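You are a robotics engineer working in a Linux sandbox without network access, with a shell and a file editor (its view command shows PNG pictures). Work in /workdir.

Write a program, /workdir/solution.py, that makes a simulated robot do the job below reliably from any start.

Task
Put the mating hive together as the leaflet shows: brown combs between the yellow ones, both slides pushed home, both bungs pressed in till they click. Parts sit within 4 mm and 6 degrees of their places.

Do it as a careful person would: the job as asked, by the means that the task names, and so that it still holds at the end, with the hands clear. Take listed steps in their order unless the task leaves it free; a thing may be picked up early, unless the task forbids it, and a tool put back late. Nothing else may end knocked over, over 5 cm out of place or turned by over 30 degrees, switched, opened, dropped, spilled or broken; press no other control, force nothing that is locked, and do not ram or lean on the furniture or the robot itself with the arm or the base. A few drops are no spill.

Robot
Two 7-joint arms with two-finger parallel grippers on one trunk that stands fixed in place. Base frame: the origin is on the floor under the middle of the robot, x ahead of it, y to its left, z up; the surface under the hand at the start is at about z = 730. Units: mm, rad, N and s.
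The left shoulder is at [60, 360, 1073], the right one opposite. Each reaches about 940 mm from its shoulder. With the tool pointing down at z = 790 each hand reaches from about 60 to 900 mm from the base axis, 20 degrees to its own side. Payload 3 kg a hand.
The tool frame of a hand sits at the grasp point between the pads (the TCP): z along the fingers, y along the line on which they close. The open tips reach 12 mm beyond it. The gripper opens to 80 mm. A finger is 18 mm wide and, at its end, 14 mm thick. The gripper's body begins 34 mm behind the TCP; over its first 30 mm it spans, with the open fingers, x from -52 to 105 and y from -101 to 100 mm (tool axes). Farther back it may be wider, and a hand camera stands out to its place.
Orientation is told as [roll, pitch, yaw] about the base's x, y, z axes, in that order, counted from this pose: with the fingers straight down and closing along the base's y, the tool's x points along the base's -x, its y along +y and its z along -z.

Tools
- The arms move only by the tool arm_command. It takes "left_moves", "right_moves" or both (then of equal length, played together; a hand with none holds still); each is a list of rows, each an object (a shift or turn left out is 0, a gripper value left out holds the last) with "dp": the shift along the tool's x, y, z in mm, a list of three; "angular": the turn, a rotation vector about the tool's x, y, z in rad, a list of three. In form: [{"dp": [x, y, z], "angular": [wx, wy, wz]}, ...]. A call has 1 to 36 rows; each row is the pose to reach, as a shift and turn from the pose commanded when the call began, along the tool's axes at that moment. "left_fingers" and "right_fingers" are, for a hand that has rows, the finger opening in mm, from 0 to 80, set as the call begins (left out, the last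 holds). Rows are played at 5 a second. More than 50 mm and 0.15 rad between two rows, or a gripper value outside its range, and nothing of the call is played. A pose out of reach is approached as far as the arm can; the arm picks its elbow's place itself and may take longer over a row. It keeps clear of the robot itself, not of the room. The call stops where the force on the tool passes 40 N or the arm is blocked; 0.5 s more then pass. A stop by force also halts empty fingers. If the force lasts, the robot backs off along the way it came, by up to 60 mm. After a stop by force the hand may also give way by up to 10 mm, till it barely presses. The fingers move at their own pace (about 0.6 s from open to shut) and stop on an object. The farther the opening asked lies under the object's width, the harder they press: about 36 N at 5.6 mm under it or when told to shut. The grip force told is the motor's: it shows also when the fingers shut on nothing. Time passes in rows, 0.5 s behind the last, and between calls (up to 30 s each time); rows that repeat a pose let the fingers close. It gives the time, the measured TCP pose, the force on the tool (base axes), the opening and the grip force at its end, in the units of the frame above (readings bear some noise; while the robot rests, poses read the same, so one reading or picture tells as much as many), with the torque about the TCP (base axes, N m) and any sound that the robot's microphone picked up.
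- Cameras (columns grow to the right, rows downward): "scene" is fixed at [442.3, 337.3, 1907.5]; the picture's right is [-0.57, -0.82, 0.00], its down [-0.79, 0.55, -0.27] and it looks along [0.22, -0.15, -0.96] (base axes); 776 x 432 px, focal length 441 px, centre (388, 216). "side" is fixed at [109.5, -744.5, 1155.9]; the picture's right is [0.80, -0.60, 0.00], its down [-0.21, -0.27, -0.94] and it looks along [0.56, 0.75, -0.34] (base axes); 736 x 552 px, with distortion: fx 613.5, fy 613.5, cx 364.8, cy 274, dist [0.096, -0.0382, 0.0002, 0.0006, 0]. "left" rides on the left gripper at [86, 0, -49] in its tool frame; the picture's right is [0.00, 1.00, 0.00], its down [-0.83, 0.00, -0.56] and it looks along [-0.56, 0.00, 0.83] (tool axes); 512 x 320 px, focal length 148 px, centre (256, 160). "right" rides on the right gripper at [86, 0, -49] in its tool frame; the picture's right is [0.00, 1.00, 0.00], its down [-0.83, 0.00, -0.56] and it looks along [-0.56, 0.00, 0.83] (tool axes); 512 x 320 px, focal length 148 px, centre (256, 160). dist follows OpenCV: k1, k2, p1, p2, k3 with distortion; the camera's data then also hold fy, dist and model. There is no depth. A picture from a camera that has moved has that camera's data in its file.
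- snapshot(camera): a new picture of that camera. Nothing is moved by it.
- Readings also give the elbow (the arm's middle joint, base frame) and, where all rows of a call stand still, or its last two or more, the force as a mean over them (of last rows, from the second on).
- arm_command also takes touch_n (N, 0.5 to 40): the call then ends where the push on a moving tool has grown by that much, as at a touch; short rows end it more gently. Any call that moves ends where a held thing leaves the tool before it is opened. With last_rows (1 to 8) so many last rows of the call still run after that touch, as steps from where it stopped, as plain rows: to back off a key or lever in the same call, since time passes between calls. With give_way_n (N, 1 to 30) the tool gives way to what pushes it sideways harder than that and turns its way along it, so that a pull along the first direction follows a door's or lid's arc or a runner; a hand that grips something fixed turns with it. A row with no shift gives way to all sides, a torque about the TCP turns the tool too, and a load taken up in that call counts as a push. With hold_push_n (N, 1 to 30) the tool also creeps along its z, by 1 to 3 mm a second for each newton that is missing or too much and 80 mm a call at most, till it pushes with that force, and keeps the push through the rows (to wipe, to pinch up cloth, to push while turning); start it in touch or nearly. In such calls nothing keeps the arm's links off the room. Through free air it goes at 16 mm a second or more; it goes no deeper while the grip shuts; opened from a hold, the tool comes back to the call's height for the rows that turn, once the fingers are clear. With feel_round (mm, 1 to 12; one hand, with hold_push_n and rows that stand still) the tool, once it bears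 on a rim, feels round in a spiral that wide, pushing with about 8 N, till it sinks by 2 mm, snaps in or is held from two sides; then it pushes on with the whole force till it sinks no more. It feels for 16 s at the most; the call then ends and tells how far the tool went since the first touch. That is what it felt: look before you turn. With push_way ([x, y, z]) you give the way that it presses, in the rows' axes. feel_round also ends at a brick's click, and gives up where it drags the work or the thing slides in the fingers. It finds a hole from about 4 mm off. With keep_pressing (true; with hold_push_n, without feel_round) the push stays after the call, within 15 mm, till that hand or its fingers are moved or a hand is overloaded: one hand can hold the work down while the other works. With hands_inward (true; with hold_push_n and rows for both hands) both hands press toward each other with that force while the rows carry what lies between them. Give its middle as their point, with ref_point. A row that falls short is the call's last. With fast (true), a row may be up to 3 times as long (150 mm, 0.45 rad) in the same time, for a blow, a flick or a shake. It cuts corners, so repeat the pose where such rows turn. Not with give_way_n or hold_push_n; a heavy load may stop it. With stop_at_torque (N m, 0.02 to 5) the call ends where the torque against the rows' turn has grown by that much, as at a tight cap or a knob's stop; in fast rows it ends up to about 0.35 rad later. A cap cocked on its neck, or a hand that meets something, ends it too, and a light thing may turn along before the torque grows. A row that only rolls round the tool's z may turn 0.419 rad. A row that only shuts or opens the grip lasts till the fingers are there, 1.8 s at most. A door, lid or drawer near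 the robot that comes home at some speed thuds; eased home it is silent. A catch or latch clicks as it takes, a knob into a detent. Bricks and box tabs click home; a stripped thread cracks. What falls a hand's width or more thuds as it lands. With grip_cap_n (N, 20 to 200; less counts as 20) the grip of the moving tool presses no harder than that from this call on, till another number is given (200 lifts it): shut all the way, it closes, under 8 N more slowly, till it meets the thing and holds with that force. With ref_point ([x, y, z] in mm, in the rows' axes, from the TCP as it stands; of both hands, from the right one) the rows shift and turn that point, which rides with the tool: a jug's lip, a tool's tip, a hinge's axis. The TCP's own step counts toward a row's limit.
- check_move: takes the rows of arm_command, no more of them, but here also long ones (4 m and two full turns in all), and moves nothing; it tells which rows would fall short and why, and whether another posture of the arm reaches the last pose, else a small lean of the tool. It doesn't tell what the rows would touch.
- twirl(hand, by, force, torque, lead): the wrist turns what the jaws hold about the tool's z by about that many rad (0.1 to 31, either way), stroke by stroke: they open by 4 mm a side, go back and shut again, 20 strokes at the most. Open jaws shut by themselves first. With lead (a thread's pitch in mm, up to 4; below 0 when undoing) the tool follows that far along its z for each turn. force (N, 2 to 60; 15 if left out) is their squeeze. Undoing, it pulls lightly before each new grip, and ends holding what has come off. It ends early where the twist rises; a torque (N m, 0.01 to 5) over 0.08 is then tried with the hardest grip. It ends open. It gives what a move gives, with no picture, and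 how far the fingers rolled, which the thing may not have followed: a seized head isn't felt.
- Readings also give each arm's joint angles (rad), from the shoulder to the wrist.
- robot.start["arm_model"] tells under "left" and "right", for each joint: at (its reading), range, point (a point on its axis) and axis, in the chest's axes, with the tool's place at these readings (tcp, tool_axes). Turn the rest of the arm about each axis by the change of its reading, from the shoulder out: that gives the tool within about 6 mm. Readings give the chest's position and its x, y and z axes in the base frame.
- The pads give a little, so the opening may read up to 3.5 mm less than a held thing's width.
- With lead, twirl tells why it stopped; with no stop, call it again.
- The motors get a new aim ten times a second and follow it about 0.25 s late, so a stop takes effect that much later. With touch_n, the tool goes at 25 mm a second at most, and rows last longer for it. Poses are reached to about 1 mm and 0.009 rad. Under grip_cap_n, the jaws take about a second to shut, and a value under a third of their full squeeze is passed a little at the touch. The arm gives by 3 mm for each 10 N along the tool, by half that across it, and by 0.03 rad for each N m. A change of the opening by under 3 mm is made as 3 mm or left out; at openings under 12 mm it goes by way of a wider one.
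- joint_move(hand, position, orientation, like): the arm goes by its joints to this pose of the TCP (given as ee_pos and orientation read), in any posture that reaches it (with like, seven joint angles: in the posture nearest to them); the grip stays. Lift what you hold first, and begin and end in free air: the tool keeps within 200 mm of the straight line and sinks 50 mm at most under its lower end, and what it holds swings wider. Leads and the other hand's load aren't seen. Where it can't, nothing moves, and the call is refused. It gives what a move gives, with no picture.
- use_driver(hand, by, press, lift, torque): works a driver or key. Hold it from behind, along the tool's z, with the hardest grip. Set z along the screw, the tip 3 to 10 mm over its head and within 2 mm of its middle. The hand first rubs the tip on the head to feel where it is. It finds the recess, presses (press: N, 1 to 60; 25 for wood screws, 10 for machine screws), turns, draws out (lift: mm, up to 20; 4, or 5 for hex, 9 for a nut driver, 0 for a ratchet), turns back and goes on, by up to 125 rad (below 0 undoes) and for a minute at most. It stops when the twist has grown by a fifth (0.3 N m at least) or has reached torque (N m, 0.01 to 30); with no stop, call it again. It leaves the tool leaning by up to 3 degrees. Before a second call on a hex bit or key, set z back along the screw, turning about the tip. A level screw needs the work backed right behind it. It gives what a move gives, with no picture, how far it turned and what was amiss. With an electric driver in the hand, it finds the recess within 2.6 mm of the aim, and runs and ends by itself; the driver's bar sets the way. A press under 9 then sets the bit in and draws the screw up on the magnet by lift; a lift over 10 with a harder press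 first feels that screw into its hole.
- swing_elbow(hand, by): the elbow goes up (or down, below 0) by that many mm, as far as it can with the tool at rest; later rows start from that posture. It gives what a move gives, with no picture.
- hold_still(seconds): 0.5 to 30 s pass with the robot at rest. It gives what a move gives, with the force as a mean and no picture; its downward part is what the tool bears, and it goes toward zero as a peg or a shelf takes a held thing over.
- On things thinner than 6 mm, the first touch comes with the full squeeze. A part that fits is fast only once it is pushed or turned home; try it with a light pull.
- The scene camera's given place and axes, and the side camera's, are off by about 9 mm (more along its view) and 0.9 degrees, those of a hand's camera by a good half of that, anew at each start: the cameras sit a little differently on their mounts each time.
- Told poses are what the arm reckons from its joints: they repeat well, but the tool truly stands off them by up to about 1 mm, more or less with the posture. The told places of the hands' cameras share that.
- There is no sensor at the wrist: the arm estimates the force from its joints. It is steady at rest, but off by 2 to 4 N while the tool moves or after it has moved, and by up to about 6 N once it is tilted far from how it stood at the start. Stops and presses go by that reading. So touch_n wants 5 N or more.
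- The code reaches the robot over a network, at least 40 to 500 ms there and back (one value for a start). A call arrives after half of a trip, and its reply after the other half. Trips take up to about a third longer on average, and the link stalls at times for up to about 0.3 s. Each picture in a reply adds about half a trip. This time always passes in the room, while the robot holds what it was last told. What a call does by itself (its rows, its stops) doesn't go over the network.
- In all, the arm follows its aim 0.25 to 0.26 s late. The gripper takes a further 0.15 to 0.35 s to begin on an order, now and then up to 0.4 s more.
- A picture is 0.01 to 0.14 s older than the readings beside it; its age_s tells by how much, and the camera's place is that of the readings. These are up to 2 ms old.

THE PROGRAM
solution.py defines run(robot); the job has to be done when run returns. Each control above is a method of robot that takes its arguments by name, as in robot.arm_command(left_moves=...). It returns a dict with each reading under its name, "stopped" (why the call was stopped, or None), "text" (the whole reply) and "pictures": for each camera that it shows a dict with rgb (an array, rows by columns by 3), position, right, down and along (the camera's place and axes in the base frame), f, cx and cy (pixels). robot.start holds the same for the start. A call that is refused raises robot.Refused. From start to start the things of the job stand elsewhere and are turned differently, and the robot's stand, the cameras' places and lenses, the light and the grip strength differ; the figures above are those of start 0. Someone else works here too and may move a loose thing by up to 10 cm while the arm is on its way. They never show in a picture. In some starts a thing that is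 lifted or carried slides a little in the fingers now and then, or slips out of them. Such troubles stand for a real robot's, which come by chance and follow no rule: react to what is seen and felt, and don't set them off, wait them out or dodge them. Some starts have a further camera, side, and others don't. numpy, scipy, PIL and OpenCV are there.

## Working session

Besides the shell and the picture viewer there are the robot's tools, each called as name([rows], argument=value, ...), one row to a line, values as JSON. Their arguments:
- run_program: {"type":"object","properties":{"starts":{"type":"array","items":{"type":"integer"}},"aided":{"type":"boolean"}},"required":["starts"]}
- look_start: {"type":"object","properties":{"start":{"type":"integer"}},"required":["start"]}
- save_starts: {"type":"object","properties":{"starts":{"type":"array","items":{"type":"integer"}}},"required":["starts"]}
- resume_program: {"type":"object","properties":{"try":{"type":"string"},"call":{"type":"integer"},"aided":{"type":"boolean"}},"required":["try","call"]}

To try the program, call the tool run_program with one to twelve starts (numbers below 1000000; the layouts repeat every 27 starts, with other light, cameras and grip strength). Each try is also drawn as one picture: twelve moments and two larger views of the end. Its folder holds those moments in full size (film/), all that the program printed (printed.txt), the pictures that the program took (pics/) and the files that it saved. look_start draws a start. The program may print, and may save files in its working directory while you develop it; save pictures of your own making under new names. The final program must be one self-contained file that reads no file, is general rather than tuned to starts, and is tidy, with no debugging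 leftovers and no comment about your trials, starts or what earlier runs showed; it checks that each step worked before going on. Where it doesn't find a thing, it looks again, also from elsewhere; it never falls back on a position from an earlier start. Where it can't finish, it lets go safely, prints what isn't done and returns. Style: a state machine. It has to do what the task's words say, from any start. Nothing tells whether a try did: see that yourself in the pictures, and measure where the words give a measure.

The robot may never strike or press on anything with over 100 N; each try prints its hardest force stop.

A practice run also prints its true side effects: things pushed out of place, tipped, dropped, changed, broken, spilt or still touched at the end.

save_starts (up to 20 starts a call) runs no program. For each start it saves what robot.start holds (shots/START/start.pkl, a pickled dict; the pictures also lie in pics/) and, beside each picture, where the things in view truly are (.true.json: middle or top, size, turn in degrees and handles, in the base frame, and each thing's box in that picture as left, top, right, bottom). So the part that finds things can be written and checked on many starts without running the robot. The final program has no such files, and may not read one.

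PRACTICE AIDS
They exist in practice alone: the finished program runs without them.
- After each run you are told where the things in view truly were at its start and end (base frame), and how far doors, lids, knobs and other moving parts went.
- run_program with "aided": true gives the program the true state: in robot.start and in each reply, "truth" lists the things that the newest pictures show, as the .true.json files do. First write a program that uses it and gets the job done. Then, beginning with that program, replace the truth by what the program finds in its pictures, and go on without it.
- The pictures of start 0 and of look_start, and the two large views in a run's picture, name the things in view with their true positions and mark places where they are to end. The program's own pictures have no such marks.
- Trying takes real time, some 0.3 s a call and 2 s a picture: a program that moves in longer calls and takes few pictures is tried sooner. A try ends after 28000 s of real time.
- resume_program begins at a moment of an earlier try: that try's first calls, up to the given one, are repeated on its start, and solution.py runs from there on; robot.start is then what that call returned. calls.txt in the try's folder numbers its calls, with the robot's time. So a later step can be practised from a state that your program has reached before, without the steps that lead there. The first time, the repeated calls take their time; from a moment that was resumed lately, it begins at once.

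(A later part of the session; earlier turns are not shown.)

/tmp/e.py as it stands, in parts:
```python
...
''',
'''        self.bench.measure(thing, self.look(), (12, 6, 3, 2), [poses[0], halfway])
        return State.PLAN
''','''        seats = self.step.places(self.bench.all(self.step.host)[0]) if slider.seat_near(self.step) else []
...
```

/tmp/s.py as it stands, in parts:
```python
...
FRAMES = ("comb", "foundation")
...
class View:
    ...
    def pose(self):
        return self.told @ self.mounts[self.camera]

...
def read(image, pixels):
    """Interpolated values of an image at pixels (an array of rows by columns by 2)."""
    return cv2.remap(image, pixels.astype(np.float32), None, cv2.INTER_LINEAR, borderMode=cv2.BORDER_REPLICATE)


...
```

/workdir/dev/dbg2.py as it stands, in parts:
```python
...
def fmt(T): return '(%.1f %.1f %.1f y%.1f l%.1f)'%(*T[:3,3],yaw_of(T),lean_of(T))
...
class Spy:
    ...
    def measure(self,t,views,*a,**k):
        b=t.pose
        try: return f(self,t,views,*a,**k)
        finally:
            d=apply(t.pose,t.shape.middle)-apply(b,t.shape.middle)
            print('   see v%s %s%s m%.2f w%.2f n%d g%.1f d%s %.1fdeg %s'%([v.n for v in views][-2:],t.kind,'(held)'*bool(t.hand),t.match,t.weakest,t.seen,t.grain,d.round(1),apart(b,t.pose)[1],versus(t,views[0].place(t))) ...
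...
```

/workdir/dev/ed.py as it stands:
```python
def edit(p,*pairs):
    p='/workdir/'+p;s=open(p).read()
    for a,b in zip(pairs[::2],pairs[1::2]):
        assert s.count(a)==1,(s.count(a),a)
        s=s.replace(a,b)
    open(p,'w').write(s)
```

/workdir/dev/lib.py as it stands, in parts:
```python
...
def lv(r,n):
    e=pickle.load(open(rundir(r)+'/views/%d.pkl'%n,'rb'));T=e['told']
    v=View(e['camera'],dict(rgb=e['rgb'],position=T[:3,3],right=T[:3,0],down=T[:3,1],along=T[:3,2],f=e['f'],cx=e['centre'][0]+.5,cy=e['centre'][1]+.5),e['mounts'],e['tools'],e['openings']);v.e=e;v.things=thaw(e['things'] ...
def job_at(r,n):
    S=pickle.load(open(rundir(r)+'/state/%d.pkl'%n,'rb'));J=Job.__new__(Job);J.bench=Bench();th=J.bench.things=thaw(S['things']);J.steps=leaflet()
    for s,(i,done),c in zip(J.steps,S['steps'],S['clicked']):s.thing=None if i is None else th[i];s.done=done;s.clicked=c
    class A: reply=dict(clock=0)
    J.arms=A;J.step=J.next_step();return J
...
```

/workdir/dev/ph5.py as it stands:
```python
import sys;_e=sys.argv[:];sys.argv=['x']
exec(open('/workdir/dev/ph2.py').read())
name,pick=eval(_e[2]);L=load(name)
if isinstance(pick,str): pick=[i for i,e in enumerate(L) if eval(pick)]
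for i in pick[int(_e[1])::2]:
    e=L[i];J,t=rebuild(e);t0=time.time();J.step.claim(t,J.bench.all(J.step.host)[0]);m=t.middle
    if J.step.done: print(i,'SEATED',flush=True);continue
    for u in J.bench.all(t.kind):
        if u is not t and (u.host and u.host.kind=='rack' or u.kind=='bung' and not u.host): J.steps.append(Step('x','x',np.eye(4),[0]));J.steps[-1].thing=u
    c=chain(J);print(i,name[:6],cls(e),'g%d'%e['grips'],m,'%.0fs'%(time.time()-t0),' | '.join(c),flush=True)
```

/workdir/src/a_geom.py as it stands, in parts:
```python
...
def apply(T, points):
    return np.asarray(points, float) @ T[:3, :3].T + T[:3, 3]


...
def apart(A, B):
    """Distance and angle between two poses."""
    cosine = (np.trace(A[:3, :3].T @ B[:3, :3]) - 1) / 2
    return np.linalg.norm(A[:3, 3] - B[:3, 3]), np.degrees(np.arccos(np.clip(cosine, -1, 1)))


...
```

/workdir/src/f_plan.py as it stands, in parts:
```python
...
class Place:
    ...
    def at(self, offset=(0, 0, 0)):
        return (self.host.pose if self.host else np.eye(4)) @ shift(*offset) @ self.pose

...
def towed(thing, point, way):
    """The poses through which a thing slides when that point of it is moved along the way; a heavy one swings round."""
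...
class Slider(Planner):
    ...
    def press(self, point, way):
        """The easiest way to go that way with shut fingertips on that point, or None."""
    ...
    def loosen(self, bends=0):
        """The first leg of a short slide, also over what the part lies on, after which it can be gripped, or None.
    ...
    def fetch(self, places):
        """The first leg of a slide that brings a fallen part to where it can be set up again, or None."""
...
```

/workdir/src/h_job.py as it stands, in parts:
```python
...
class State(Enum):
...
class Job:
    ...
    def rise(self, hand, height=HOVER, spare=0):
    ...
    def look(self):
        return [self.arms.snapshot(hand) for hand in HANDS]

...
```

```bash
cd /workdir; python - <<'E'
s=open('/tmp/e.py').read()
a=s.index(""",
'''        self.bench.measure(thing, self.look(), (12, 6, 3, 2), [poses[0], halfway])""")
s=s[:a]+""",
'''        thing, hand, point, press, way = self.move
''','''        thing, hand, point, press, way, place = self.move
''',
'''        poses = towed(thing, point + moved,''','''        if place:
            self.step.thing, thing.host = thing, place.host
            self.rise(hand, 45)
            return State.CHECK
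        poses = towed(thing, point + moved,''')
edit('src/f_plan.py',
'''Pull = namedtuple("Pull", "thing hand point press way")''','''Pull = namedtuple("Pull", "thing hand point press way place", defaults=[None])''',
'''        return slider.fetch(places) or slider.loosen(bends)
''','''        return slider.seat(places) or slider.fetch(places) or slider.loosen(bends)
''',
'''    def footing(self, pose):''','''    def seat(self, places):
        \"\"\"A slide that takes a frame off the teeth and into the notches next to it, or None.\"\"\"
        place = min(places, key=lambda place: apart(place.at(), self.pose)[1])
        if self.thing.kind not in FRAMES or max(apart(place.at(), self.pose)) > 22:
            return None
        along, ends = place.host.pose[:3, 0], np.array([(0, -38, 92), (0, 38, 92)])
        misses = (apply(place.at(), ends) - apply(self.pose, ends)) @ along
        worse = abs(misses).argmax()
        pull = self.press(apply(self.pose, ends[worse]), along * (misses[worse] + 3 * np.sign(misses[worse])))
        return pull and pull._replace(place=place)

    def footing(self, pose):''')
edit('dev/t_job.py',"        if isinstance(m,Pull): out","        if isinstance(m,Pull) and m.place: return out+['SEAT(%d,%d)'%tuple(m.way[:2])]\\n        elif isinstance(m,Pull): out")
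"""
open('/tmp/e.py','w').write(s)
E
python /tmp/e.py; grep -n "Pull" dev/dbg2.py | cut -c1-250; dev/t2 ph5.py "('yellow',[33,40,303,157,159,183,264,275,310])" 200
cat > /tmp/a.py <<'E'
exec(open('/workdir/dev/lib.py').read())
J=job_at('060_start328',339);B=J.bench;t=[u for u in B.things if u.kind=='foundation' and not u.host][0]
B.sightings[t]=[lv('060_start328',n) for n in (333,335,337,339)]
for ns in ((341,342),(344,345),(347,348),(363,364),(366,367),(369,370)):
    t0=time.time();B.measure(t,[lv('062_start328',n) for n in ns]);print(ns,(t.middle-(609,320,784)).round(1),fmt(t.pose),round(t.match,2),round(t.weakest,2),round(time.time()-t0,1))
E
python /tmp/a.py
```

```text
77:        if st is State.PLAN and isinstance(self.move,Pull):
33 yellow body up g0 [783.  97. 811.] 8s SEAT(0,9)
40 yellow body up g0 [703.  49. 808.] 9s SEAT(0,7)
157 yellow body up g0 [762. 122. 811.] 9s SEAT(2,-12)
159 yellow body up g0 [761. 116. 808.] 9s SEAT(1,-8)
183 yellow body up g0 [733.  90. 808.] 5s SEAT(0,4)
264 yellow body up g0 [750.  35. 811.] 10s SEAT(0,6)
275 yellow body up g0 [760.  65. 808.] 9s SEAT(1,16)
303 yellow body up~ g0 [760.   6. 808.] 10s SEAT(0,-3)
310 yellow body up g0 [755. 105. 808.] 14s SEAT(-2,15)
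(341, 342) [-5.1  0.3 -1.4] (610.1 319.6 737.0 y-1.2 l7.9) 0.63 0.53 0.4
(344, 345) [-5.   0.3 -1.2] (610.2 319.7 737.2 y-1.3 l7.9) 0.66 0.56 0.2
(347, 348) [-5.2  0.5 -1.2] (609.7 320.0 737.2 y-1.5 l7.4) 0.68 0.58 0.2
(363, 364) [-5.2  0.6 -1.1] (609.6 320.2 737.2 y-1.6 l7.3) 0.66 0.58 0.2
(366, 367) [-5.3  0.5 -1.1] (609.6 319.9 737.3 y-1.5 l7.4) 0.66 0.59 0.5
(369, 370) [-5.3  0.5 -1.2] (609.6 319.9 737.2 y-1.4 l7.4) 0.67 0.6 0.3
```

```bash
cd /workdir; cat src/*.py | awk 'length>130'; rm -rf src_bak_12; cp -r src src_bak_12; ./mk2 "dict(calls=1500, sb=12, clock=3200)"; python -c "import ast;ast.parse(open('solution.py').read())"; sed -n '/    def pull/,/    def carry/p' src/h_job.py
```

```text
    def pull(self):
        thing, hand, point, press, way, place = self.move
        arms, planned = self.arms, thing.pose
        self.reach(hand, above(press, HOVER), 0)
        self.bench.measure(thing, self.look())
        if max(apart(planned, thing.pose)) > 5:
            return State.PLAN
        moved = (thing.middle - apply(planned, thing.shape.middle)) * [1, 1, 0]
        self.bench.sightings.clear()
        arms.travel(hand, shift(*moved) @ press, pace=12)
        if not arms.move(hand, shift(*moved - 24 * UP) @ press, pace=1.2, touch_n=7):
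            raise Lost(thing)
        start = arms.tool(hand)
        arms.move(hand, shift(*way - moved) @ start, pace=6, hold_push_n=12, push_way=(start[:3, :3].T @ -UP).tolist())
        if place:
            self.step.thing, thing.host = thing, place.host
            self.rise(hand, 45)
            return State.CHECK
        poses = towed(thing, point + moved, (arms.tool(hand) - start)[:3, 3] * [1, 1, 0])
        slider = Slider(thing, self.bench.things)
        (halfway, _), (thing.pose, thing.rests) = map(slider.landing, (poses[len(poses) // 2], poses[-1]))
        self.rise(hand)
        self.bench.measure(thing, self.look(), (12, 6, 3, 2), [poses[0], halfway])
        return State.PLAN

    def carry(self):
```

run_program(starts=[330,331,332,333,334,335,336,337,338,339,340,341])

```text
start 330: the program ran to its end; ended at 855 s after 402 calls; force stops 0; side effects: none; picture: runs/063_start330/film.png
truly, at the start (base frame, mm): hive body middle [823.0, 14.0, 792.0], turned -95.0 degrees; floor slide middle [639.0, 45.0, 740.0], turned -86.0 degrees; entrance slide middle [620.0, -163.0, 772.0], turned -73.0 degrees; queen grid middle [639.0, -224.0, 788.0], turned -73.0 degrees; syrup feeder middle [646.0, -310.0, 779.0], turned -81.0 degrees; foundation frame middle [610.0, 287.0, 794.0], turned -84.0 degrees; comb frame middle [598.0, 406.0, 794.0], turned -84.0 degrees; comb frame middle [606.0, 327.0, 794.0], turned -84.0 degrees; comb frame middle [614.0, 247.0, 794.0], turned -84.0 degrees; foundation frame middle [602.0, 366.0, 794.0], turned -84.0 degrees; crown board middle [788.0, 348.0, 743.0], turned -91.0 degrees; hive roof middle [863.0, -359.0, 775.0], turned -113.0 degrees; cork bung middle [658.0, -485.0, 741.0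], turned -32.0 degrees; cork bung middle [582.0, -381.0, 741.0], turned 66.0 degrees; frame rack middle [606.0, 327.0, 783.0], turned -84.0 degrees; slotted block middle [631.0, -199.0, 743.0], turned -73.0 degrees
truly, at the end (base frame, mm): hive body middle [729.0, 38.0, 792.0], turned -90.0 degrees; floor slide middle [708.0, 20.0, 748.0], turned -90.0 degrees; entrance slide middle [729.0, 170.0, 785.0], turned -90.0 degrees; queen grid middle [730.0, -41.0, 800.0], turned -90.0 degrees; syrup feeder middle [729.0, -78.0, 797.0], turned -90.0 degrees; foundation frame middle [729.0, 122.0, 805.0], turned -90.0 degrees; comb frame middle [728.0, 53.0, 805.0], turned -90.0 degrees; comb frame middle [729.0, 88.0, 805.0], turned -90.0 degrees; comb frame middle [730.0, 18.0, 805.0], turned -90.0 degrees; foundation frame middle [729.0, -17.0, 805.0], turned -90.0 degrees; crown board middle [731.0, 19.0, 868.0], turned -90.0 degrees; hive roof middle [863.0, -359.0, 775.0], turned -113.0 degrees; cork bung middle [731.0, -61.0, 866.0], turned -2.0 degrees; cork bung middle [730.0, 99.0, 867.0], turned -173.0 degrees; frame rack middle [606.0, 327.0, 783.0], turned -84.0 degrees; slotted block middle [631.0, -199.0, 743.0], turned -73.0 degrees

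start 331: the program ran to its end; ended at 829 s after 440 calls; force stops 0; side effects: none; picture: runs/063_start331/film.png
truly, at the start (base frame, mm): hive body middle [851.0, 99.0, 792.0], turned 89.0 degrees; floor slide middle [635.0, 53.0, 740.0], turned -96.0 degrees; entrance slide middle [626.0, -103.0, 772.0], turned -75.0 degrees; queen grid middle [642.0, -165.0, 788.0], turned -75.0 degrees; syrup feeder middle [704.0, -432.0, 779.0], turned 78.0 degrees; foundation frame middle [614.0, 251.0, 794.0], turned -90.0 degrees; comb frame middle [613.0, 371.0, 794.0], turned -90.0 degrees; comb frame middle [613.0, 291.0, 794.0], turned -90.0 degrees; comb frame middle [614.0, 211.0, 794.0], turned -90.0 degrees; foundation frame middle [613.0, 331.0, 794.0], turned -90.0 degrees; crown board middle [823.0, 445.0, 743.0], turned 65.0 degrees; hive roof middle [922.0, -296.0, 775.0], turned -105.0 degrees; cork bung middle [591.0, -375.0, 741.0], turned -4.0 degrees; cork bung middle [623.0, -239.0, 741.0], turned 131.0 degrees; frame rack middle [613.0, 291.0, 783.0], turned -90.0 degrees; slotted block middle [635.0, -139.0, 743.0], turned -75.0 degrees
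truly, at the end (base frame, mm): hive body middle [767.0, 27.0, 792.0], turned -80.0 degrees; floor slide middle [748.0, 5.0, 748.0], turned -80.0 degrees; entrance slide middle [743.0, 158.0, 785.0], turned -80.0 degrees; queen grid middle [780.0, -50.0, 800.0], turned -80.0 degrees; syrup feeder middle [786.0, -86.0, 797.0], turned 99.0 degrees; foundation frame middle [752.0, 112.0, 805.0], turned -80.0 degrees; comb frame middle [763.0, 43.0, 805.0], turned -80.0 degrees; comb frame middle [758.0, 77.0, 805.0], turned -80.0 degrees; comb frame middle [770.0, 8.0, 805.0], turned 100.0 degrees; foundation frame middle [777.0, -27.0, 805.0], turned 100.0 degrees; crown board middle [769.0, 10.0, 868.0], turned -80.0 degrees; hive roof middle [769.0, 9.0, 886.0], turned -80.0 degrees; cork bung middle [783.0, -69.0, 866.0], turned 66.0 degrees; cork bung middle [755.0, 89.0, 867.0], turned 81.0 degrees; frame rack middle [613.0, 291.0, 783.0], turned -90.0 degrees; slotted block middle [635.0, -138.0, 743.0], turned -75.0 degrees

start 332: the program ran to its end; ended at 960 s after 495 calls; force stops 0; side effects: none; picture: runs/063_start332/film.png
truly, at the start (base frame, mm): hive body middle [847.0, -12.0, 792.0], turned -98.0 degrees; floor slide middle [623.0, -95.0, 740.0], turned -88.0 degrees; entrance slide middle [650.0, -249.0, 772.0], turned -92.0 degrees; queen grid middle [648.0, -313.0, 788.0], turned -92.0 degrees; syrup feeder middle [629.0, -399.0, 779.0], turned -91.0 degrees; foundation frame middle [609.0, 195.0, 794.0], turned -98.0 degrees; comb frame middle [626.0, 313.0, 794.0], turned -98.0 degrees; comb frame middle [614.0, 234.0, 794.0], turned -98.0 degrees; comb frame middle [603.0, 155.0, 794.0], turned -98.0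 degrees; foundation frame middle [620.0, 274.0, 794.0], turned -98.0 degrees; crown board middle [835.0, 414.0, 743.0], turned 64.0 degrees; hive roof middle [863.0, -381.0, 775.0], turned -75.0 degrees; cork bung middle [620.0, -491.0, 741.0], turned -14.0 degrees; cork bung middle [694.0, -504.0, 741.0], turned -11.0 degrees; frame rack middle [614.0, 234.0, 783.0], turned -98.0 degrees; slotted block middle [649.0, -286.0, 743.0], turned -92.0 degrees
truly, at the end (base frame, mm): hive body middle [744.0, -14.0, 792.0], turned -94.0 degrees; floor slide middle [721.0, -30.0, 748.0], turned -94.0 degrees; entrance slide middle [753.0, 118.0, 785.0], turned -94.0 degrees; queen grid middle [738.0, -91.0, 800.0], turned -94.0 degrees; syrup feeder middle [734.0, -129.0, 797.0], turned -94.0 degrees; foundation frame middle [749.0, 71.0, 805.0], turned -94.0 degrees; comb frame middle [744.0, 2.0, 805.0], turned -94.0 degrees; comb frame middle [746.0, 36.0, 805.0], turned -94.0 degrees; comb frame middle [741.0, -34.0, 805.0], turned -94.0 degrees; foundation frame middle [738.0, -69.0, 805.0], turned 86.0 degrees; crown board middle [743.0, -32.0, 868.0], turned 86.0 degrees; hive roof middle [742.0, -33.0, 886.0], turned -95.0 degrees; cork bung middle [737.0, -111.0, 866.0], turned 11.0 degrees; cork bung middle [749.0, 48.0, 866.0], turned 19.0 degrees; frame rack middle [615.0, 235.0, 783.0], turned -98.0 degrees; slotted block middle [648.0, -286.0, 743.0], turned -92.0 degrees

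start 333: the program ran to its end; ended at 945 s after 435 calls; force stops 0; side effects: none; picture: runs/063_start333/film.png
truly, at the start (base frame, mm): hive body middle [797.0, -114.0, 792.0], turned -91.0 degrees; floor slide middle [620.0, -109.0, 740.0], turned -87.0 degrees; entrance slide middle [643.0, -290.0, 772.0], turned -96.0 degrees; queen grid middle [637.0, -354.0, 788.0], turned -96.0 degrees; syrup feeder middle [597.0, -441.0, 779.0], turned -104.0 degrees; foundation frame middle [631.0, 213.0, 794.0], turned -79.0 degrees; comb frame middle [608.0, 331.0, 794.0], turned -79.0 degrees; comb frame middle [624.0, 252.0, 794.0], turned -79.0 degrees; comb frame middle [639.0, 174.0, 794.0], turned -79.0 degrees; foundation frame middle [616.0, 291.0, 794.0], turned -79.0 degrees; crown board middle [800.0, 263.0, 743.0], turned -89.0 degrees; hive roof middle [905.0, -436.0, 775.0], turned -90.0 degrees; cork bung middle [599.0, -559.0, 741.0], turned -66.0 degrees; cork bung middle [758.0, -546.0, 741.0], turned -24.0 degrees; frame rack middle [624.0, 252.0, 783.0], turned -79.0 degrees; slotted block middle [640.0, -327.0, 743.0], turned -96.0 degrees
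truly, at the end (base frame, mm): hive body middle [731.0, -52.0, 792.0], turned -90.0 degrees; floor slide middle [709.0, -70.0, 748.0], turned -90.0 degrees; entrance slide middle [731.0, 81.0, 785.0], turned -90.0 degrees; queen grid middle [731.0, -131.0, 800.0], turned -90.0 degrees; syrup feeder middle [732.0, -167.0, 797.0], turned -90.0 degrees; foundation frame middle [731.0, 33.0, 805.0], turned -90.0 degrees; comb frame middle [730.0, -37.0, 805.0], turned -90.0 degrees; comb frame middle [731.0, -2.0, 805.0], turned -90.0 degrees; comb frame middle [732.0, -72.0, 805.0], turned -90.0 degrees; foundation frame middle [730.0, -107.0, 805.0], turned 90.0 degrees; crown board middle [730.0, -69.0, 868.0], turned -90.0 degrees; hive roof middle [730.0, -70.0, 886.0], turned -90.0 degrees; cork bung middle [730.0, 11.0, 866.0], turned 6.0 degrees; frame rack middle [624.0, 252.0, 783.0], turned -79.0 degrees; slotted block middle [640.0, -327.0, 743.0], turned -96.0 degrees

start 334: the program ran to its end; ended at 1044 s after 749 calls; force stops 0; side effects: none; picture: runs/063_start334/film.png
truly, at the start (base frame, mm): hive body middle [902.0, 12.0, 792.0], turned 168.0 degrees; floor slide middle [625.0, 98.0, 740.0], turned -85.0 degrees; entrance slide middle [637.0, -65.0, 772.0], turned -103.0 degrees; queen grid middle [623.0, -128.0, 788.0], turned -103.0 degrees; syrup feeder middle [580.0, -228.0, 779.0], turned -89.0 degrees; foundation frame middle [631.0, 314.0, 794.0], turned -94.0 degrees; comb frame middle [639.0, 434.0, 794.0], turned -94.0 degrees; comb frame middle [634.0, 354.0, 794.0], turned -94.0 degrees; comb frame middle [628.0, 275.0, 794.0], turned -94.0 degrees; foundation frame middle [636.0, 394.0, 794.0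], turned -94.0 degrees; crown board middle [834.0, 383.0, 743.0], turned 92.0 degrees; hive roof middle [901.0, -316.0, 775.0], turned -24.0 degrees; cork bung middle [592.0, -314.0, 741.0], turned 9.0 degrees; cork bung middle [655.0, -310.0, 741.0], turned 36.0 degrees; slotted block middle [629.0, -102.0, 743.0], turned -103.0 degrees; frame rack middle [634.0, 354.0, 783.0], turned -94.0 degrees
truly, at the end (base frame, mm): hive body middle [695.0, 5.0, 792.0], turned -80.0 degrees; floor slide middle [677.0, -18.0, 748.0], turned -80.0 degrees; entrance slide middle [674.0, 135.0, 785.0], turned -80.0 degrees; queen grid middle [709.0, -73.0, 800.0], turned -80.0 degrees; syrup feeder middle [717.0, -108.0, 797.0], turned -80.0 degrees; foundation frame middle [680.0, 88.0, 805.0], turned -80.0 degrees; comb frame middle [694.0, 19.0, 805.0], turned 100.0 degrees; comb frame middle [688.0, 53.0, 805.0], turned -80.0 degrees; comb frame middle [698.0, -15.0, 805.0], turned -80.0 degrees; foundation frame middle [704.0, -49.0, 805.0], turned -80.0 degrees; crown board middle [698.0, -13.0, 868.0], turned 100.0 degrees; hive roof middle [699.0, -13.0, 886.0], turned -80.0 degrees; cork bung middle [713.0, -92.0, 866.0], turned 46.0 degrees; frame rack middle [634.0, 354.0, 783.0], turned -94.0 degrees; slotted block middle [570.0, -120.0, 743.0], turned -83.0 degrees

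start 335: the program ran to its end; ended at 749 s after 425 calls; force stops 0; side effects: none; picture: runs/063_start335/film.png
truly, at the start (base frame, mm): hive body middle [849.0, 59.0, 792.0], turned -79.0 degrees; floor slide middle [649.0, 51.0, 740.0], turned -92.0 degrees; entrance slide middle [652.0, -80.0, 745.0], turned 88.0 degrees; queen grid middle [661.0, -215.0, 788.0], turned -91.0 degrees; syrup feeder middle [653.0, -299.0, 779.0], turned -82.0 degrees; foundation frame middle [612.0, 288.0, 794.0], turned -101.0 degrees; comb frame middle [634.0, 406.0, 794.0], turned -101.0 degrees; comb frame middle [619.0, 327.0, 794.0], turned -101.0 degrees; comb frame middle [605.0, 248.0, 794.0], turned -101.0 degrees; foundation frame middle [627.0, 366.0, 794.0], turned -101.0 degrees; crown board middle [815.0, 386.0, 743.0], turned -98.0 degrees; hive roof middle [930.0, -300.0, 775.0], turned -169.0 degrees; cork bung middle [628.0, -428.0, 741.0], turned 15.0 degrees; cork bung middle [715.0, -369.0, 741.0], turned -21.0 degrees; frame rack middle [619.0, 327.0, 783.0], turned -101.0 degrees; slotted block middle [662.0, -188.0, 743.0], turned -91.0 degrees
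truly, at the end (base frame, mm): hive body middle [741.0, 28.0, 792.0], turned -90.0 degrees; floor slide middle [719.0, 9.0, 748.0], turned -90.0 degrees; entrance slide middle [741.0, 160.0, 785.0], turned -90.0 degrees; queen grid middle [742.0, -51.0, 800.0], turned -90.0 degrees; syrup feeder middle [742.0, -87.0, 797.0], turned -90.0 degrees; foundation frame middle [741.0, 113.0, 805.0], turned -90.0 degrees; comb frame middle [741.0, 43.0, 805.0], turned -90.0 degrees; comb frame middle [741.0, 78.0, 805.0], turned -90.0 degrees; comb frame middle [740.0, 7.0, 805.0], turned -90.0 degrees; foundation frame middle [742.0, -26.0, 805.0], turned 90.0 degrees; crown board middle [741.0, 10.0, 868.0], turned -90.0 degrees; hive roof middle [742.0, 9.0, 886.0], turned -90.0 degrees; cork bung middle [741.0, -70.0, 867.0], turned 46.0 degrees; frame rack middle [619.0, 327.0, 783.0], turned -101.0 degrees; slotted block middle [662.0, -188.0, 743.0], turned -91.0 degrees

start 336: the program ran to its end; ended at 852 s after 464 calls; force stops 0; side effects: none; picture: runs/063_start336/film.png
truly, at the start (base frame, mm): hive body middle [828.0, -85.0, 792.0], turned -93.0 degrees; floor slide middle [629.0, -34.0, 740.0], turned -78.0 degrees; entrance slide middle [680.0, -240.0, 735.0], turned 112.0 degrees; queen grid middle [636.0, -349.0, 788.0], turned -102.0 degrees; syrup feeder middle [583.0, -424.0, 779.0], turned -86.0 degrees; foundation frame middle [621.0, 216.0, 794.0], turned -93.0 degrees; comb frame middle [629.0, 335.0, 794.0], turned -93.0 degrees; comb frame middle [624.0, 255.0, 794.0], turned -93.0 degrees; comb frame middle [619.0, 176.0, 794.0], turned -93.0 degrees; foundation frame middle [626.0, 295.0, 794.0],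 turned -93.0 degrees; crown board middle [820.0, 255.0, 743.0], turned -84.0 degrees; hive roof middle [864.0, -445.0, 775.0], turned -70.0 degrees; cork bung middle [587.0, -500.0, 741.0], turned 10.0 degrees; cork bung middle [673.0, -496.0, 741.0], turned -39.0 degrees; frame rack middle [624.0, 255.0, 783.0], turned -93.0 degrees; slotted block middle [641.0, -323.0, 743.0], turned -102.0 degrees
truly, at the end (base frame, mm): hive body middle [712.0, -35.0, 792.0], turned -85.0 degrees; floor slide middle [692.0, -54.0, 748.0], turned -85.0 degrees; entrance slide middle [699.0, 96.0, 785.0], turned -85.0 degrees; queen grid middle [720.0, -114.0, 800.0], turned -85.0 degrees; syrup feeder middle [723.0, -151.0, 797.0], turned -85.0 degrees; foundation frame middle [705.0, 50.0, 805.0], turned -84.0 degrees; comb frame middle [709.0, -20.0, 805.0], turned -85.0 degrees; comb frame middle [707.0, 14.0, 805.0], turned -85.0 degrees; comb frame middle [714.0, -56.0, 805.0], turned -85.0 degrees; foundation frame middle [717.0, -90.0, 805.0], turned 95.0 degrees; crown board middle [715.0, -53.0, 868.0], turned -85.0 degrees; hive roof middle [714.0, -53.0, 886.0], turned -85.0 degrees; cork bung middle [722.0, -133.0, 866.0], turned 45.0 degrees; cork bung middle [708.0, 27.0, 866.0], turned -4.0 degrees; frame rack middle [624.0, 256.0, 783.0], turned -94.0 degrees; slotted block middle [642.0, -322.0, 743.0], turned -102.0 degrees

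start 337: the program ran to its end; ended at 932 s after 442 calls; force stops 1, the hardest at 40 N; side effects: none; picture: runs/063_start337/film.png
truly, at the start (base frame, mm): hive body middle [831.0, 77.0, 792.0], turned -94.0 degrees; floor slide middle [623.0, 78.0, 740.0], turned -95.0 degrees; entrance slide middle [650.0, -102.0, 772.0], turned -83.0 degrees; queen grid middle [658.0, -166.0, 788.0], turned -83.0 degrees; syrup feeder middle [624.0, -265.0, 779.0], turned -67.0 degrees; foundation frame middle [635.0, 351.0, 794.0], turned -98.0 degrees; comb frame middle [652.0, 470.0, 794.0], turned -98.0 degrees; comb frame middle [641.0, 390.0, 794.0], turned -98.0 degrees; comb frame middle [629.0, 311.0, 794.0], turned -98.0 degrees; foundation frame middle [646.0, 430.0, 794.0], turned -98.0 degrees; crown board middle [839.0, 405.0, 743.0], turned -95.0 degrees; hive roof middle [905.0, -295.0, 775.0], turned -81.0 degrees; cork bung middle [619.0, -432.0, 741.0], turned -111.0 degrees; cork bung middle [688.0, -375.0, 741.0], turned -39.0 degrees; frame rack middle [641.0, 390.0, 783.0], turned -98.0 degrees; slotted block middle [655.0, -139.0, 743.0], turned -83.0 degrees
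truly, at the end (base frame, mm): hive body middle [731.0, 84.0, 792.0], turned -90.0 degrees; floor slide middle [710.0, 66.0, 748.0], turned -90.0 degrees; entrance slide middle [731.0, 216.0, 785.0], turned -90.0 degrees; queen grid middle [732.0, 6.0, 800.0], turned -90.0 degrees; syrup feeder middle [732.0, -31.0, 797.0], turned -90.0 degrees; foundation frame middle [732.0, 168.0, 805.0], turned -90.0 degrees; comb frame middle [731.0, 98.0, 805.0], turned -90.0 degrees; comb frame middle [730.0, 134.0, 805.0], turned -90.0 degrees; comb frame middle [731.0, 64.0, 805.0], turned -90.0 degrees; foundation frame middle [731.0, 29.0, 805.0], turned -90.0 degrees; crown board middle [731.0, 66.0, 868.0], turned -90.0 degrees; hive roof middle [732.0, 66.0, 886.0], turned -90.0 degrees; cork bung middle [731.0, -14.0, 867.0], turned -82.0 degrees; frame rack middle [641.0, 391.0, 783.0], turned -98.0 degrees; slotted block middle [655.0, -139.0, 743.0], turned -82.0 degrees

start 338: the program ran to its end; ended at 953 s after 449 calls; force stops 0; side effects: none; picture: runs/063_start338/film.png
truly, at the start (base frame, mm): hive body middle [830.0, 91.0, 792.0], turned -104.0 degrees; floor slide middle [620.0, 101.0, 740.0], turned -94.0 degrees; entrance slide middle [618.0, -94.0, 735.0], turned 55.0 degrees; queen grid middle [651.0, -226.0, 788.0], turned -87.0 degrees; syrup feeder middle [707.0, -458.0, 779.0], turned -39.0 degrees; foundation frame middle [606.0, 349.0, 794.0], turned -88.0 degrees; comb frame middle [602.0, 469.0, 794.0], turned -88.0 degrees; comb frame middle [605.0, 389.0, 794.0], turned -88.0 degrees; comb frame middle [608.0, 309.0, 794.0], turned -88.0 degrees; foundation frame middle [603.0, 429.0, 794.0], turned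 -88.0 degrees; crown board middle [804.0, 439.0, 743.0], turned -108.0 degrees; hive roof middle [951.0, -239.0, 775.0], turned -24.0 degrees; cork bung middle [585.0, -357.0, 741.0], turned 7.0 degrees; cork bung middle [719.0, -347.0, 741.0], turned -144.0 degrees; frame rack middle [605.0, 389.0, 783.0], turned -88.0 degrees; slotted block middle [650.0, -200.0, 743.0], turned -87.0 degrees
truly, at the end (base frame, mm): hive body middle [731.0, 28.0, 792.0], turned -90.0 degrees; floor slide middle [709.0, 9.0, 748.0], turned -90.0 degrees; entrance slide middle [732.0, 160.0, 785.0], turned -90.0 degrees; queen grid middle [730.0, -51.0, 800.0], turned -90.0 degrees; syrup feeder middle [731.0, -87.0, 797.0], turned -90.0 degrees; foundation frame middle [730.0, 113.0, 805.0], turned -90.0 degrees; comb frame middle [731.0, 43.0, 805.0], turned -90.0 degrees; comb frame middle [730.0, 78.0, 805.0], turned -90.0 degrees; comb frame middle [730.0, 8.0, 805.0], turned -90.0 degrees; foundation frame middle [731.0, -28.0, 805.0], turned -90.0 degrees; crown board middle [731.0, 10.0, 868.0], turned -90.0 degrees; hive roof middle [730.0, 10.0, 886.0], turned 90.0 degrees; cork bung middle [731.0, -70.0, 866.0], turned 36.0 degrees; cork bung middle [731.0, 90.0, 866.0], turned -114.0 degrees; frame rack middle [605.0, 389.0, 783.0], turned -88.0 degrees; slotted block middle [650.0, -200.0, 743.0], turned -87.0 degrees

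start 339: the program ran to its end; ended at 850 s after 443 calls; force stops 0; side effects: none; picture: runs/063_start339/film.png
truly, at the start (base frame, mm): hive body middle [809.0, -40.0, 792.0], turned -95.0 degrees; floor slide middle [626.0, -19.0, 740.0], turned -87.0 degrees; entrance slide middle [652.0, -211.0, 772.0], turned -120.0 degrees; queen grid middle [619.0, -266.0, 788.0], turned -120.0 degrees; syrup feeder middle [642.0, -533.0, 779.0], turned 90.0 degrees; foundation frame middle [651.0, 196.0, 794.0], turned -90.0 degrees; comb frame middle [652.0, 316.0, 794.0], turned -90.0 degrees; comb frame middle [652.0, 236.0, 794.0], turned -90.0 degrees; comb frame middle [651.0, 156.0, 794.0], turned -90.0 degrees; foundation frame middle [652.0, 276.0, 794.0], turned -90.0 degrees; crown board middle [815.0, 286.0, 743.0], turned -90.0 degrees; hive roof middle [843.0, -392.0, 775.0], turned -88.0 degrees; cork bung middle [553.0, -461.0, 741.0], turned 26.0 degrees; cork bung middle [620.0, -449.0, 741.0], turned -37.0 degrees; frame rack middle [652.0, 236.0, 783.0], turned -90.0 degrees; slotted block middle [633.0, -243.0, 743.0], turned -120.0 degrees
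truly, at the end (base frame, mm): hive body middle [754.0, -42.0, 792.0], turned -90.0 degrees; floor slide middle [731.0, -61.0, 748.0], turned -90.0 degrees; entrance slide middle [754.0, 90.0, 785.0], turned -90.0 degrees; queen grid middle [754.0, -120.0, 800.0], turned -90.0 degrees; syrup feeder middle [754.0, -157.0, 797.0], turned 90.0 degrees; foundation frame middle [753.0, 43.0, 805.0], turned -90.0 degrees; comb frame middle [753.0, -27.0, 805.0], turned -90.0 degrees; comb frame middle [754.0, 8.0, 805.0], turned -90.0 degrees; comb frame middle [753.0, -61.0, 805.0], turned -90.0 degrees; foundation frame middle [755.0, -97.0, 805.0], turned 90.0 degrees; crown board middle [754.0, -61.0, 868.0], turned -90.0 degrees; hive roof middle [754.0, -61.0, 886.0], turned -90.0 degrees; cork bung middle [754.0, 19.0, 866.0], turned -3.0 degrees; cork bung middle [755.0, -141.0, 866.0], turned -6.0 degrees; frame rack middle [652.0, 236.0, 783.0], turned -90.0 degrees; slotted block middle [633.0, -243.0, 743.0], turned -120.0 degrees

start 340: the program ran to its end; ended at 819 s after 450 calls; force stops 0; side effects: none; picture: runs/063_start340/film.png
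truly, at the start (base frame, mm): hive body middle [808.0, 29.0, 792.0], turned -89.0 degrees; floor slide middle [611.0, 1.0, 740.0], turned -92.0 degrees; entrance slide middle [661.0, -168.0, 772.0], turned -107.0 degrees; queen grid middle [642.0, -229.0, 788.0], turned -107.0 degrees; syrup feeder middle [587.0, -341.0, 779.0], turned -92.0 degrees; foundation frame middle [612.0, 228.0, 794.0], turned -90.0 degrees; comb frame middle [612.0, 348.0, 794.0], turned -90.0 degrees; comb frame middle [612.0, 268.0, 794.0], turned -90.0 degrees; comb frame middle [613.0, 188.0, 794.0], turned -90.0 degrees; foundation frame middle [612.0, 308.0, 794.0], turned -90.0 degrees; crown board middle [809.0, 401.0, 743.0], turned 101.0 degrees; hive roof middle [916.0, -346.0, 775.0], turned 130.0 degrees; cork bung middle [680.0, -320.0, 741.0], turned -20.0 degrees; cork bung middle [697.0, -401.0, 741.0], turned -124.0 degrees; slotted block middle [650.0, -204.0, 743.0], turned -107.0 degrees; frame rack middle [612.0, 268.0, 783.0], turned -90.0 degrees
truly, at the end (base frame, mm): hive body middle [741.0, 15.0, 792.0], turned -95.0 degrees; floor slide middle [718.0, -2.0, 748.0], turned -95.0 degrees; entrance slide middle [754.0, 146.0, 785.0], turned -95.0 degrees; queen grid middle [735.0, -63.0, 800.0], turned -95.0 degrees; syrup feeder middle [731.0, -100.0, 797.0], turned -96.0 degrees; foundation frame middle [749.0, 99.0, 805.0], turned -95.0 degrees; comb frame middle [742.0, 30.0, 805.0], turned -95.0 degrees; comb frame middle [745.0, 64.0, 805.0], turned -95.0 degrees; comb frame middle [738.0, -5.0, 805.0], turned -95.0 degrees; foundation frame middle [736.0, -40.0, 805.0], turned 85.0 degrees; crown board middle [740.0, -3.0, 868.0], turned 84.0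 degrees; hive roof middle [740.0, -4.0, 886.0], turned -95.0 degrees; cork bung middle [748.0, 77.0, 867.0], turned -56.0 degrees; cork bung middle [733.0, -83.0, 867.0], turned -100.0 degrees; frame rack middle [612.0, 268.0, 783.0], turned -90.0 degrees; slotted block middle [650.0, -204.0, 743.0], turned -107.0 degrees

start 341: the program ran to its end; ended at 2449 s after 782 calls; force stops 0; side effects: none; picture: runs/063_start341/film.png
truly, at the start (base frame, mm): hive body middle [856.0, -7.0, 792.0], turned 92.0 degrees; floor slide middle [630.0, 0.0, 740.0], turned -90.0 degrees; entrance slide middle [741.0, -200.0, 735.0], turned -124.0 degrees; queen grid middle [609.0, -252.0, 788.0], turned -90.0 degrees; syrup feeder middle [623.0, -313.0, 779.0], turned -92.0 degrees; foundation frame middle [618.0, 199.0, 794.0], turned -91.0 degrees; comb frame middle [620.0, 319.0, 794.0], turned -91.0 degrees; comb frame middle [618.0, 239.0, 794.0], turned -91.0 degrees; comb frame middle [617.0, 159.0, 794.0], turned -91.0 degrees; foundation frame middle [619.0, 279.0, 794.0], turned -91.0 degrees; crown board middle [838.0, 395.0, 743.0], turned -96.0 degrees; hive roof middle [955.0, -298.0, 775.0], turned 4.0 degrees; cork bung middle [654.0, -479.0, 741.0], turned 10.0 degrees; cork bung middle [733.0, -331.0, 741.0], turned 34.0 degrees; frame rack middle [618.0, 239.0, 783.0], turned -91.0 degrees; slotted block middle [609.0, -226.0, 743.0], turned -90.0 degrees
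truly, at the end (base frame, mm): hive body middle [752.0, -13.0, 792.0], turned -95.0 degrees; floor slide middle [728.0, -29.0, 748.0], turned -95.0 degrees; entrance slide middle [763.0, 119.0, 785.0], turned -95.0 degrees; queen grid middle [745.0, -91.0, 800.0], turned -95.0 degrees; syrup feeder middle [743.0, -127.0, 797.0], turned -95.0 degrees; foundation frame middle [758.0, 72.0, 805.0], turned -95.0 degrees; comb frame middle [752.0, 1.0, 805.0], turned -95.0 degrees; comb frame middle [756.0, 37.0, 805.0], turned -94.0 degrees; comb frame middle [749.0, -33.0, 805.0], turned -95.0 degrees; foundation frame middle [748.0, -67.0, 805.0], turned -95.0 degrees; crown board middle [751.0, -31.0, 868.0], turned -94.0 degrees; hive roof middle [955.0, -298.0, 775.0], turned 4.0 degrees; cork bung middle [654.0, -479.0, 741.0], turned 10.0 degrees; cork bung middle [765.0, -192.0, 747.0], turned 136.0 degrees; frame rack middle [618.0, 239.0, 783.0], turned -91.0 degrees; slotted block middle [609.0, -224.0, 743.0], turned -90.0 degrees
```

```bash
cd /workdir; dev/sm 063 | cut -c1-170; tail -32 runs/063_start330/log.txt | cut -c1-200
```

```text
== 063_start330 FINISH#402 855s
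   REVIEW#348 bung 2: the floor isn't where it was
   fallen v[360, 362, 364, 366] floor (659.5 17.7 737.4 y-90.3 l1.6) m0.73 w0.47 p0.10  False
   fallen v[369, 371, 373, 375] floor (659.4 19.9 738.0 y-90.2 l1.7) m0.74 w0.58 p0.26  True
   found floor (659.4 19.9 738.0 y-90.2 l1.7) m0.74 w0.58
   PLAN#375 floor slide: no way to do it++
   Not done: floor slide
   Not done: crown board
   Not done: roof
== 063_start331 FINISH#439 823s
== 063_start332 FINISH#493 953s
   CARRY#76 entrance slide: the held thing left the tool
   fallen v[85, 87, 89, 91] gate (567.8 -138.6 731.9 y-92.2 l69.0) m0.71 w0.64 p1.66  True
   found gate (567.8 -138.6 731.9 y-92.2 l69.0) m0.71 w0.64
   CARRY#441 roof: the held thing left the tool
   fallen v[449, 452, 455, 457] roof (800.8 -392.1 742.8 y99.2 l10.1) m0.76 w0.70 p1.26  True
   found roof (800.8 -392.1 742.8 y99.2 l10.1) m0.76 w0.70
== 063_start333 FINISH#434 938s
   CARRY#31 floor slide: the held thing left the tool
   fallen v[40, 42, 44, 46] floor (571.9 -111.3 730.0 y-87.4 l0.0) m0.82 w0.80 p1.60  True
   found floor (571.9 -111.3 730.0 y-87.4 l0.0) m0.82 w0.80
== 063_start334 FINISH#748 1039s
   INSERT#242 brown comb 3: it doesn't go in+
== 063_start335 FINISH#424 744s
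== 063_start336 FINISH#462 846s
== 063_start337 FINISH#441 926s
   GRIP#27 floor slide: the floor isn't where it was
   found floor (616.6 47.2 730.0 y-95.9 l0.0) m0.81 w0.69
== 063_start338 FINISH#448 947s
== 063_start339 FINISH#442 845s
   GRIP#27 floor slide: the floor isn't where it was
   found floor (553.8 -65.0 730.0 y-88.1 l0.0) m0.79 w0.72
   CARRY#256 yellow frame by the grid: the held thing left the tool
   fallen v[264, 267, 269, 271] foundation (651.4 275.9 747.4 y-90.2 l0.4) m0.71 w0.62 p0.71  True
   found foundation (651.4 275.9 747.4 y-90.2 l0.4) m0.71 w0.62
== 063_start340 FINISH#449 813s
   GRIP#82 queen grid: the body isn't where it was
   found body (809.9 13.1 729.9 y-89.5 l0.0) m0.64 w0.58
== 063_start341 FINISH#780 2423s
   CARRY#386 bung 1: the held thing left the tool
   fallen v[396, 398, 400, 402] bung (681.3 -223.8 764.0 y-177.8 l135.1) m0.45 w0.39 p0.19  False
   fallen v[405, 407, 409, 411] bung (663.3 -211.9 754.7 y-108.4 l167.9) m0.66 w0.59 p0.11  False
   fallen v[414, 416, 418, 420, 422, 425, 427, 429, 431, 433] bung (978.4 234.3 790.0 y-0.7 l49.6) m0.60 w0.39 p0
   fallen v[436, 438, 440, 442] bung (988.4 218.6 764.0 y153.4 l115.7) m0.64 w0.52 p0.29  False
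   SEARCH#393 bung 1: the bung isn't where it was
   fallen v[449, 451, 453, 455] bung (657.3 -200.2 746.0 y88.5 l75.6) m0.62 w0.52 p0.17  False
   fallen v[458, 460, 462, 464] bung (657.8 -200.3 746.2 y93.6 l77.8) m0.52 w0.45 p0.09  False
   fallen v[468, 470, 472, 474, 476, 479, 481, 483, 485, 487] bung (982.0 235.5 787.6 y-7.5 l53.3) m0.64 w0.43 p0
   fallen v[490, 492, 494, 496] bung (985.4 231.8 784.3 y14.8 l150.7) m0.47 w0.39 p0.39  False
   SEARCH#444 bung 1: the bung isn't where it was
   fallen v[504, 506, 508, 510] bung (682.1 -218.2 763.1 y-173.2 l135.1) m0.42 w0.34 p0.18  False
   fallen v[513, 515, 517, 519] bung (663.7 -208.2 753.6 y-129.3 l171.9) m0.67 w0.57 p0.14  False
   fallen v[523, 525, 527, 529, 531, 534, 536, 538, 540, 542] bung (978.3 233.9 789.9 y2.0 l48.3) m0.62 w0.39 p0.
   fallen v[545, 547, 549, 551] bung (984.9 226.9 767.2 y163.1 l116.6) m0.54 w0.45 p0.33  False
   SEARCH#498 bung 1: the bung isn't where it was
   found bung (739.9 -172.0 907.1 y10.6 l0.9) m0.61 w0.50
   APPROACH#555 bung 1: the bung isn't where it was
   fallen v[566, 568, 570, 572] bung (661.2 -201.5 746.5 y97.4 l84.7) m0.64 w0.53 p0.15  False
   fallen v[575, 577, 579, 581] bung (659.8 -201.9 747.0 y95.8 l85.7) m0.57 w0.45 p0.11  False
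   fallen v[585, 587, 589, 591, 593, 596, 598, 600, 602, 604] bung (981.8 235.2 788.3 y-4.7 l53.5) m0.59 w0.42 p0
   fallen v[607, 609, 611, 613] bung (982.1 236.7 785.9 y-5.2 l45.6) m0.44 w0.37 p0.47  False
   SEARCH#561 bung 1: the bung isn't where it was
   fallen v[624, 626, 628, 630] bung (681.6 -220.2 763.6 y-174.5 l134.6) m0.42 w0.34 p0.23  False
   fallen v[633, 635, 637, 639] bung (663.0 -212.8 753.1 y-130.3 l168.0) m0.71 w0.58 p0.15  False
     #386 825s l 9r {'left_fingers': 80.0} [779.9, 430.5, 1049.9] F[0.9, -0.8, 0.3] op80.0  
     #388 828s l 12r {'left_fingers': 80.0} [620.8, 450.5, 1039.5] F[0.1, -2.5, 2.2] op80.0  
     #390 832s l 11r {'left_fingers': 80.0} [490.4, 400.1, 1059.4] F[1.9, -0.8, 0.6] op80.0  
     #391 NOTE swing_elbow [-0.578, -0.433, 0.398, 2.548, 0.497, 0.925, -1.361] None
     #392 837s r 14r {'right_fingers': 80.0} [639.7, -109.3, 1040.3] F[1.4, 0.0, 1.1] op80.0  
     #394 840s r 12r {'right_fingers': 80.0} [770.1, -129.3, 1050.4] F[-2.2, 1.0, 0.0] op80.0  
     #396 845s r 18r {'right_fingers': 80.0} [699.7, -279.9, 1040.1] F[-1.1, 1.7, 0.8] op80.0  
     #398 848s r 9r {'right_fingers': 80.0} [779.7, -430.3, 1050.1] F[1.2, -0.5, 0.3] op80.0  
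     #400 852s r 11r {'right_fingers': 80.0} [619.7, -450.3, 1040.4] F[-0.3, 0.2, 1.9] op80.0  
     #402 855s r 11r {'right_fingers': 80.0} [489.8, -399.8, 1059.4] F[0.5, -1.3, -0.1] op80.0  
   see v[401, 393] roof m0.72 w0.69 n1176 g2.1 d[ 0.2 -0.3  0. ] 0.1deg 
   see v[385, 393] body m0.73 w0.67 n595 g1.8 d[-2.   8.1  0. ] 0.2deg 
   see v[393, 395] rack m0.65 w0.63 n1192 g1.8 d[-0.4  0.5 -0. ] 0.1deg 
   see v[381, 383] block m0.73 w0.66 n525 g2.1 d[ 0.3  0.4 -0. ] 0.1deg 
   see v[381, 395] leaflet m0.65 w0.51 n698 g2.0 d[-0.3 -0.1  1. ] 0.0deg 
   miss gate out -0.0 aside 0.0 deg 0.0 True
   miss grid out -0.0 aside 0.0 deg 0.0 True
   miss feeder out -0.0 aside 0.0 deg 0.0 True
   miss comb out -0.0 aside 0.0 deg 0.0 True
   miss comb out -0.0 aside 0.0 deg 0.0 True
   miss comb out -0.0 aside 0.0 deg 0.0 True
   miss foundation out -0.0 aside 0.0 deg 0.0 True
   miss foundation out -0.0 aside 0.0 deg 0.0 True
   miss bung out 0.0 aside 0.0 deg 1.5 True
   miss bung out 0.0 aside 0.0 deg 1.5 True
CHOOSE [floor slide] #402 855s cpu89
PLAN [floor slide] #402 855s cpu89
floor slide: no way to do it
FINISH [floor slide] #402 855s cpu89
Not done: floor slide
Not done: crown board
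Not done: roof
```

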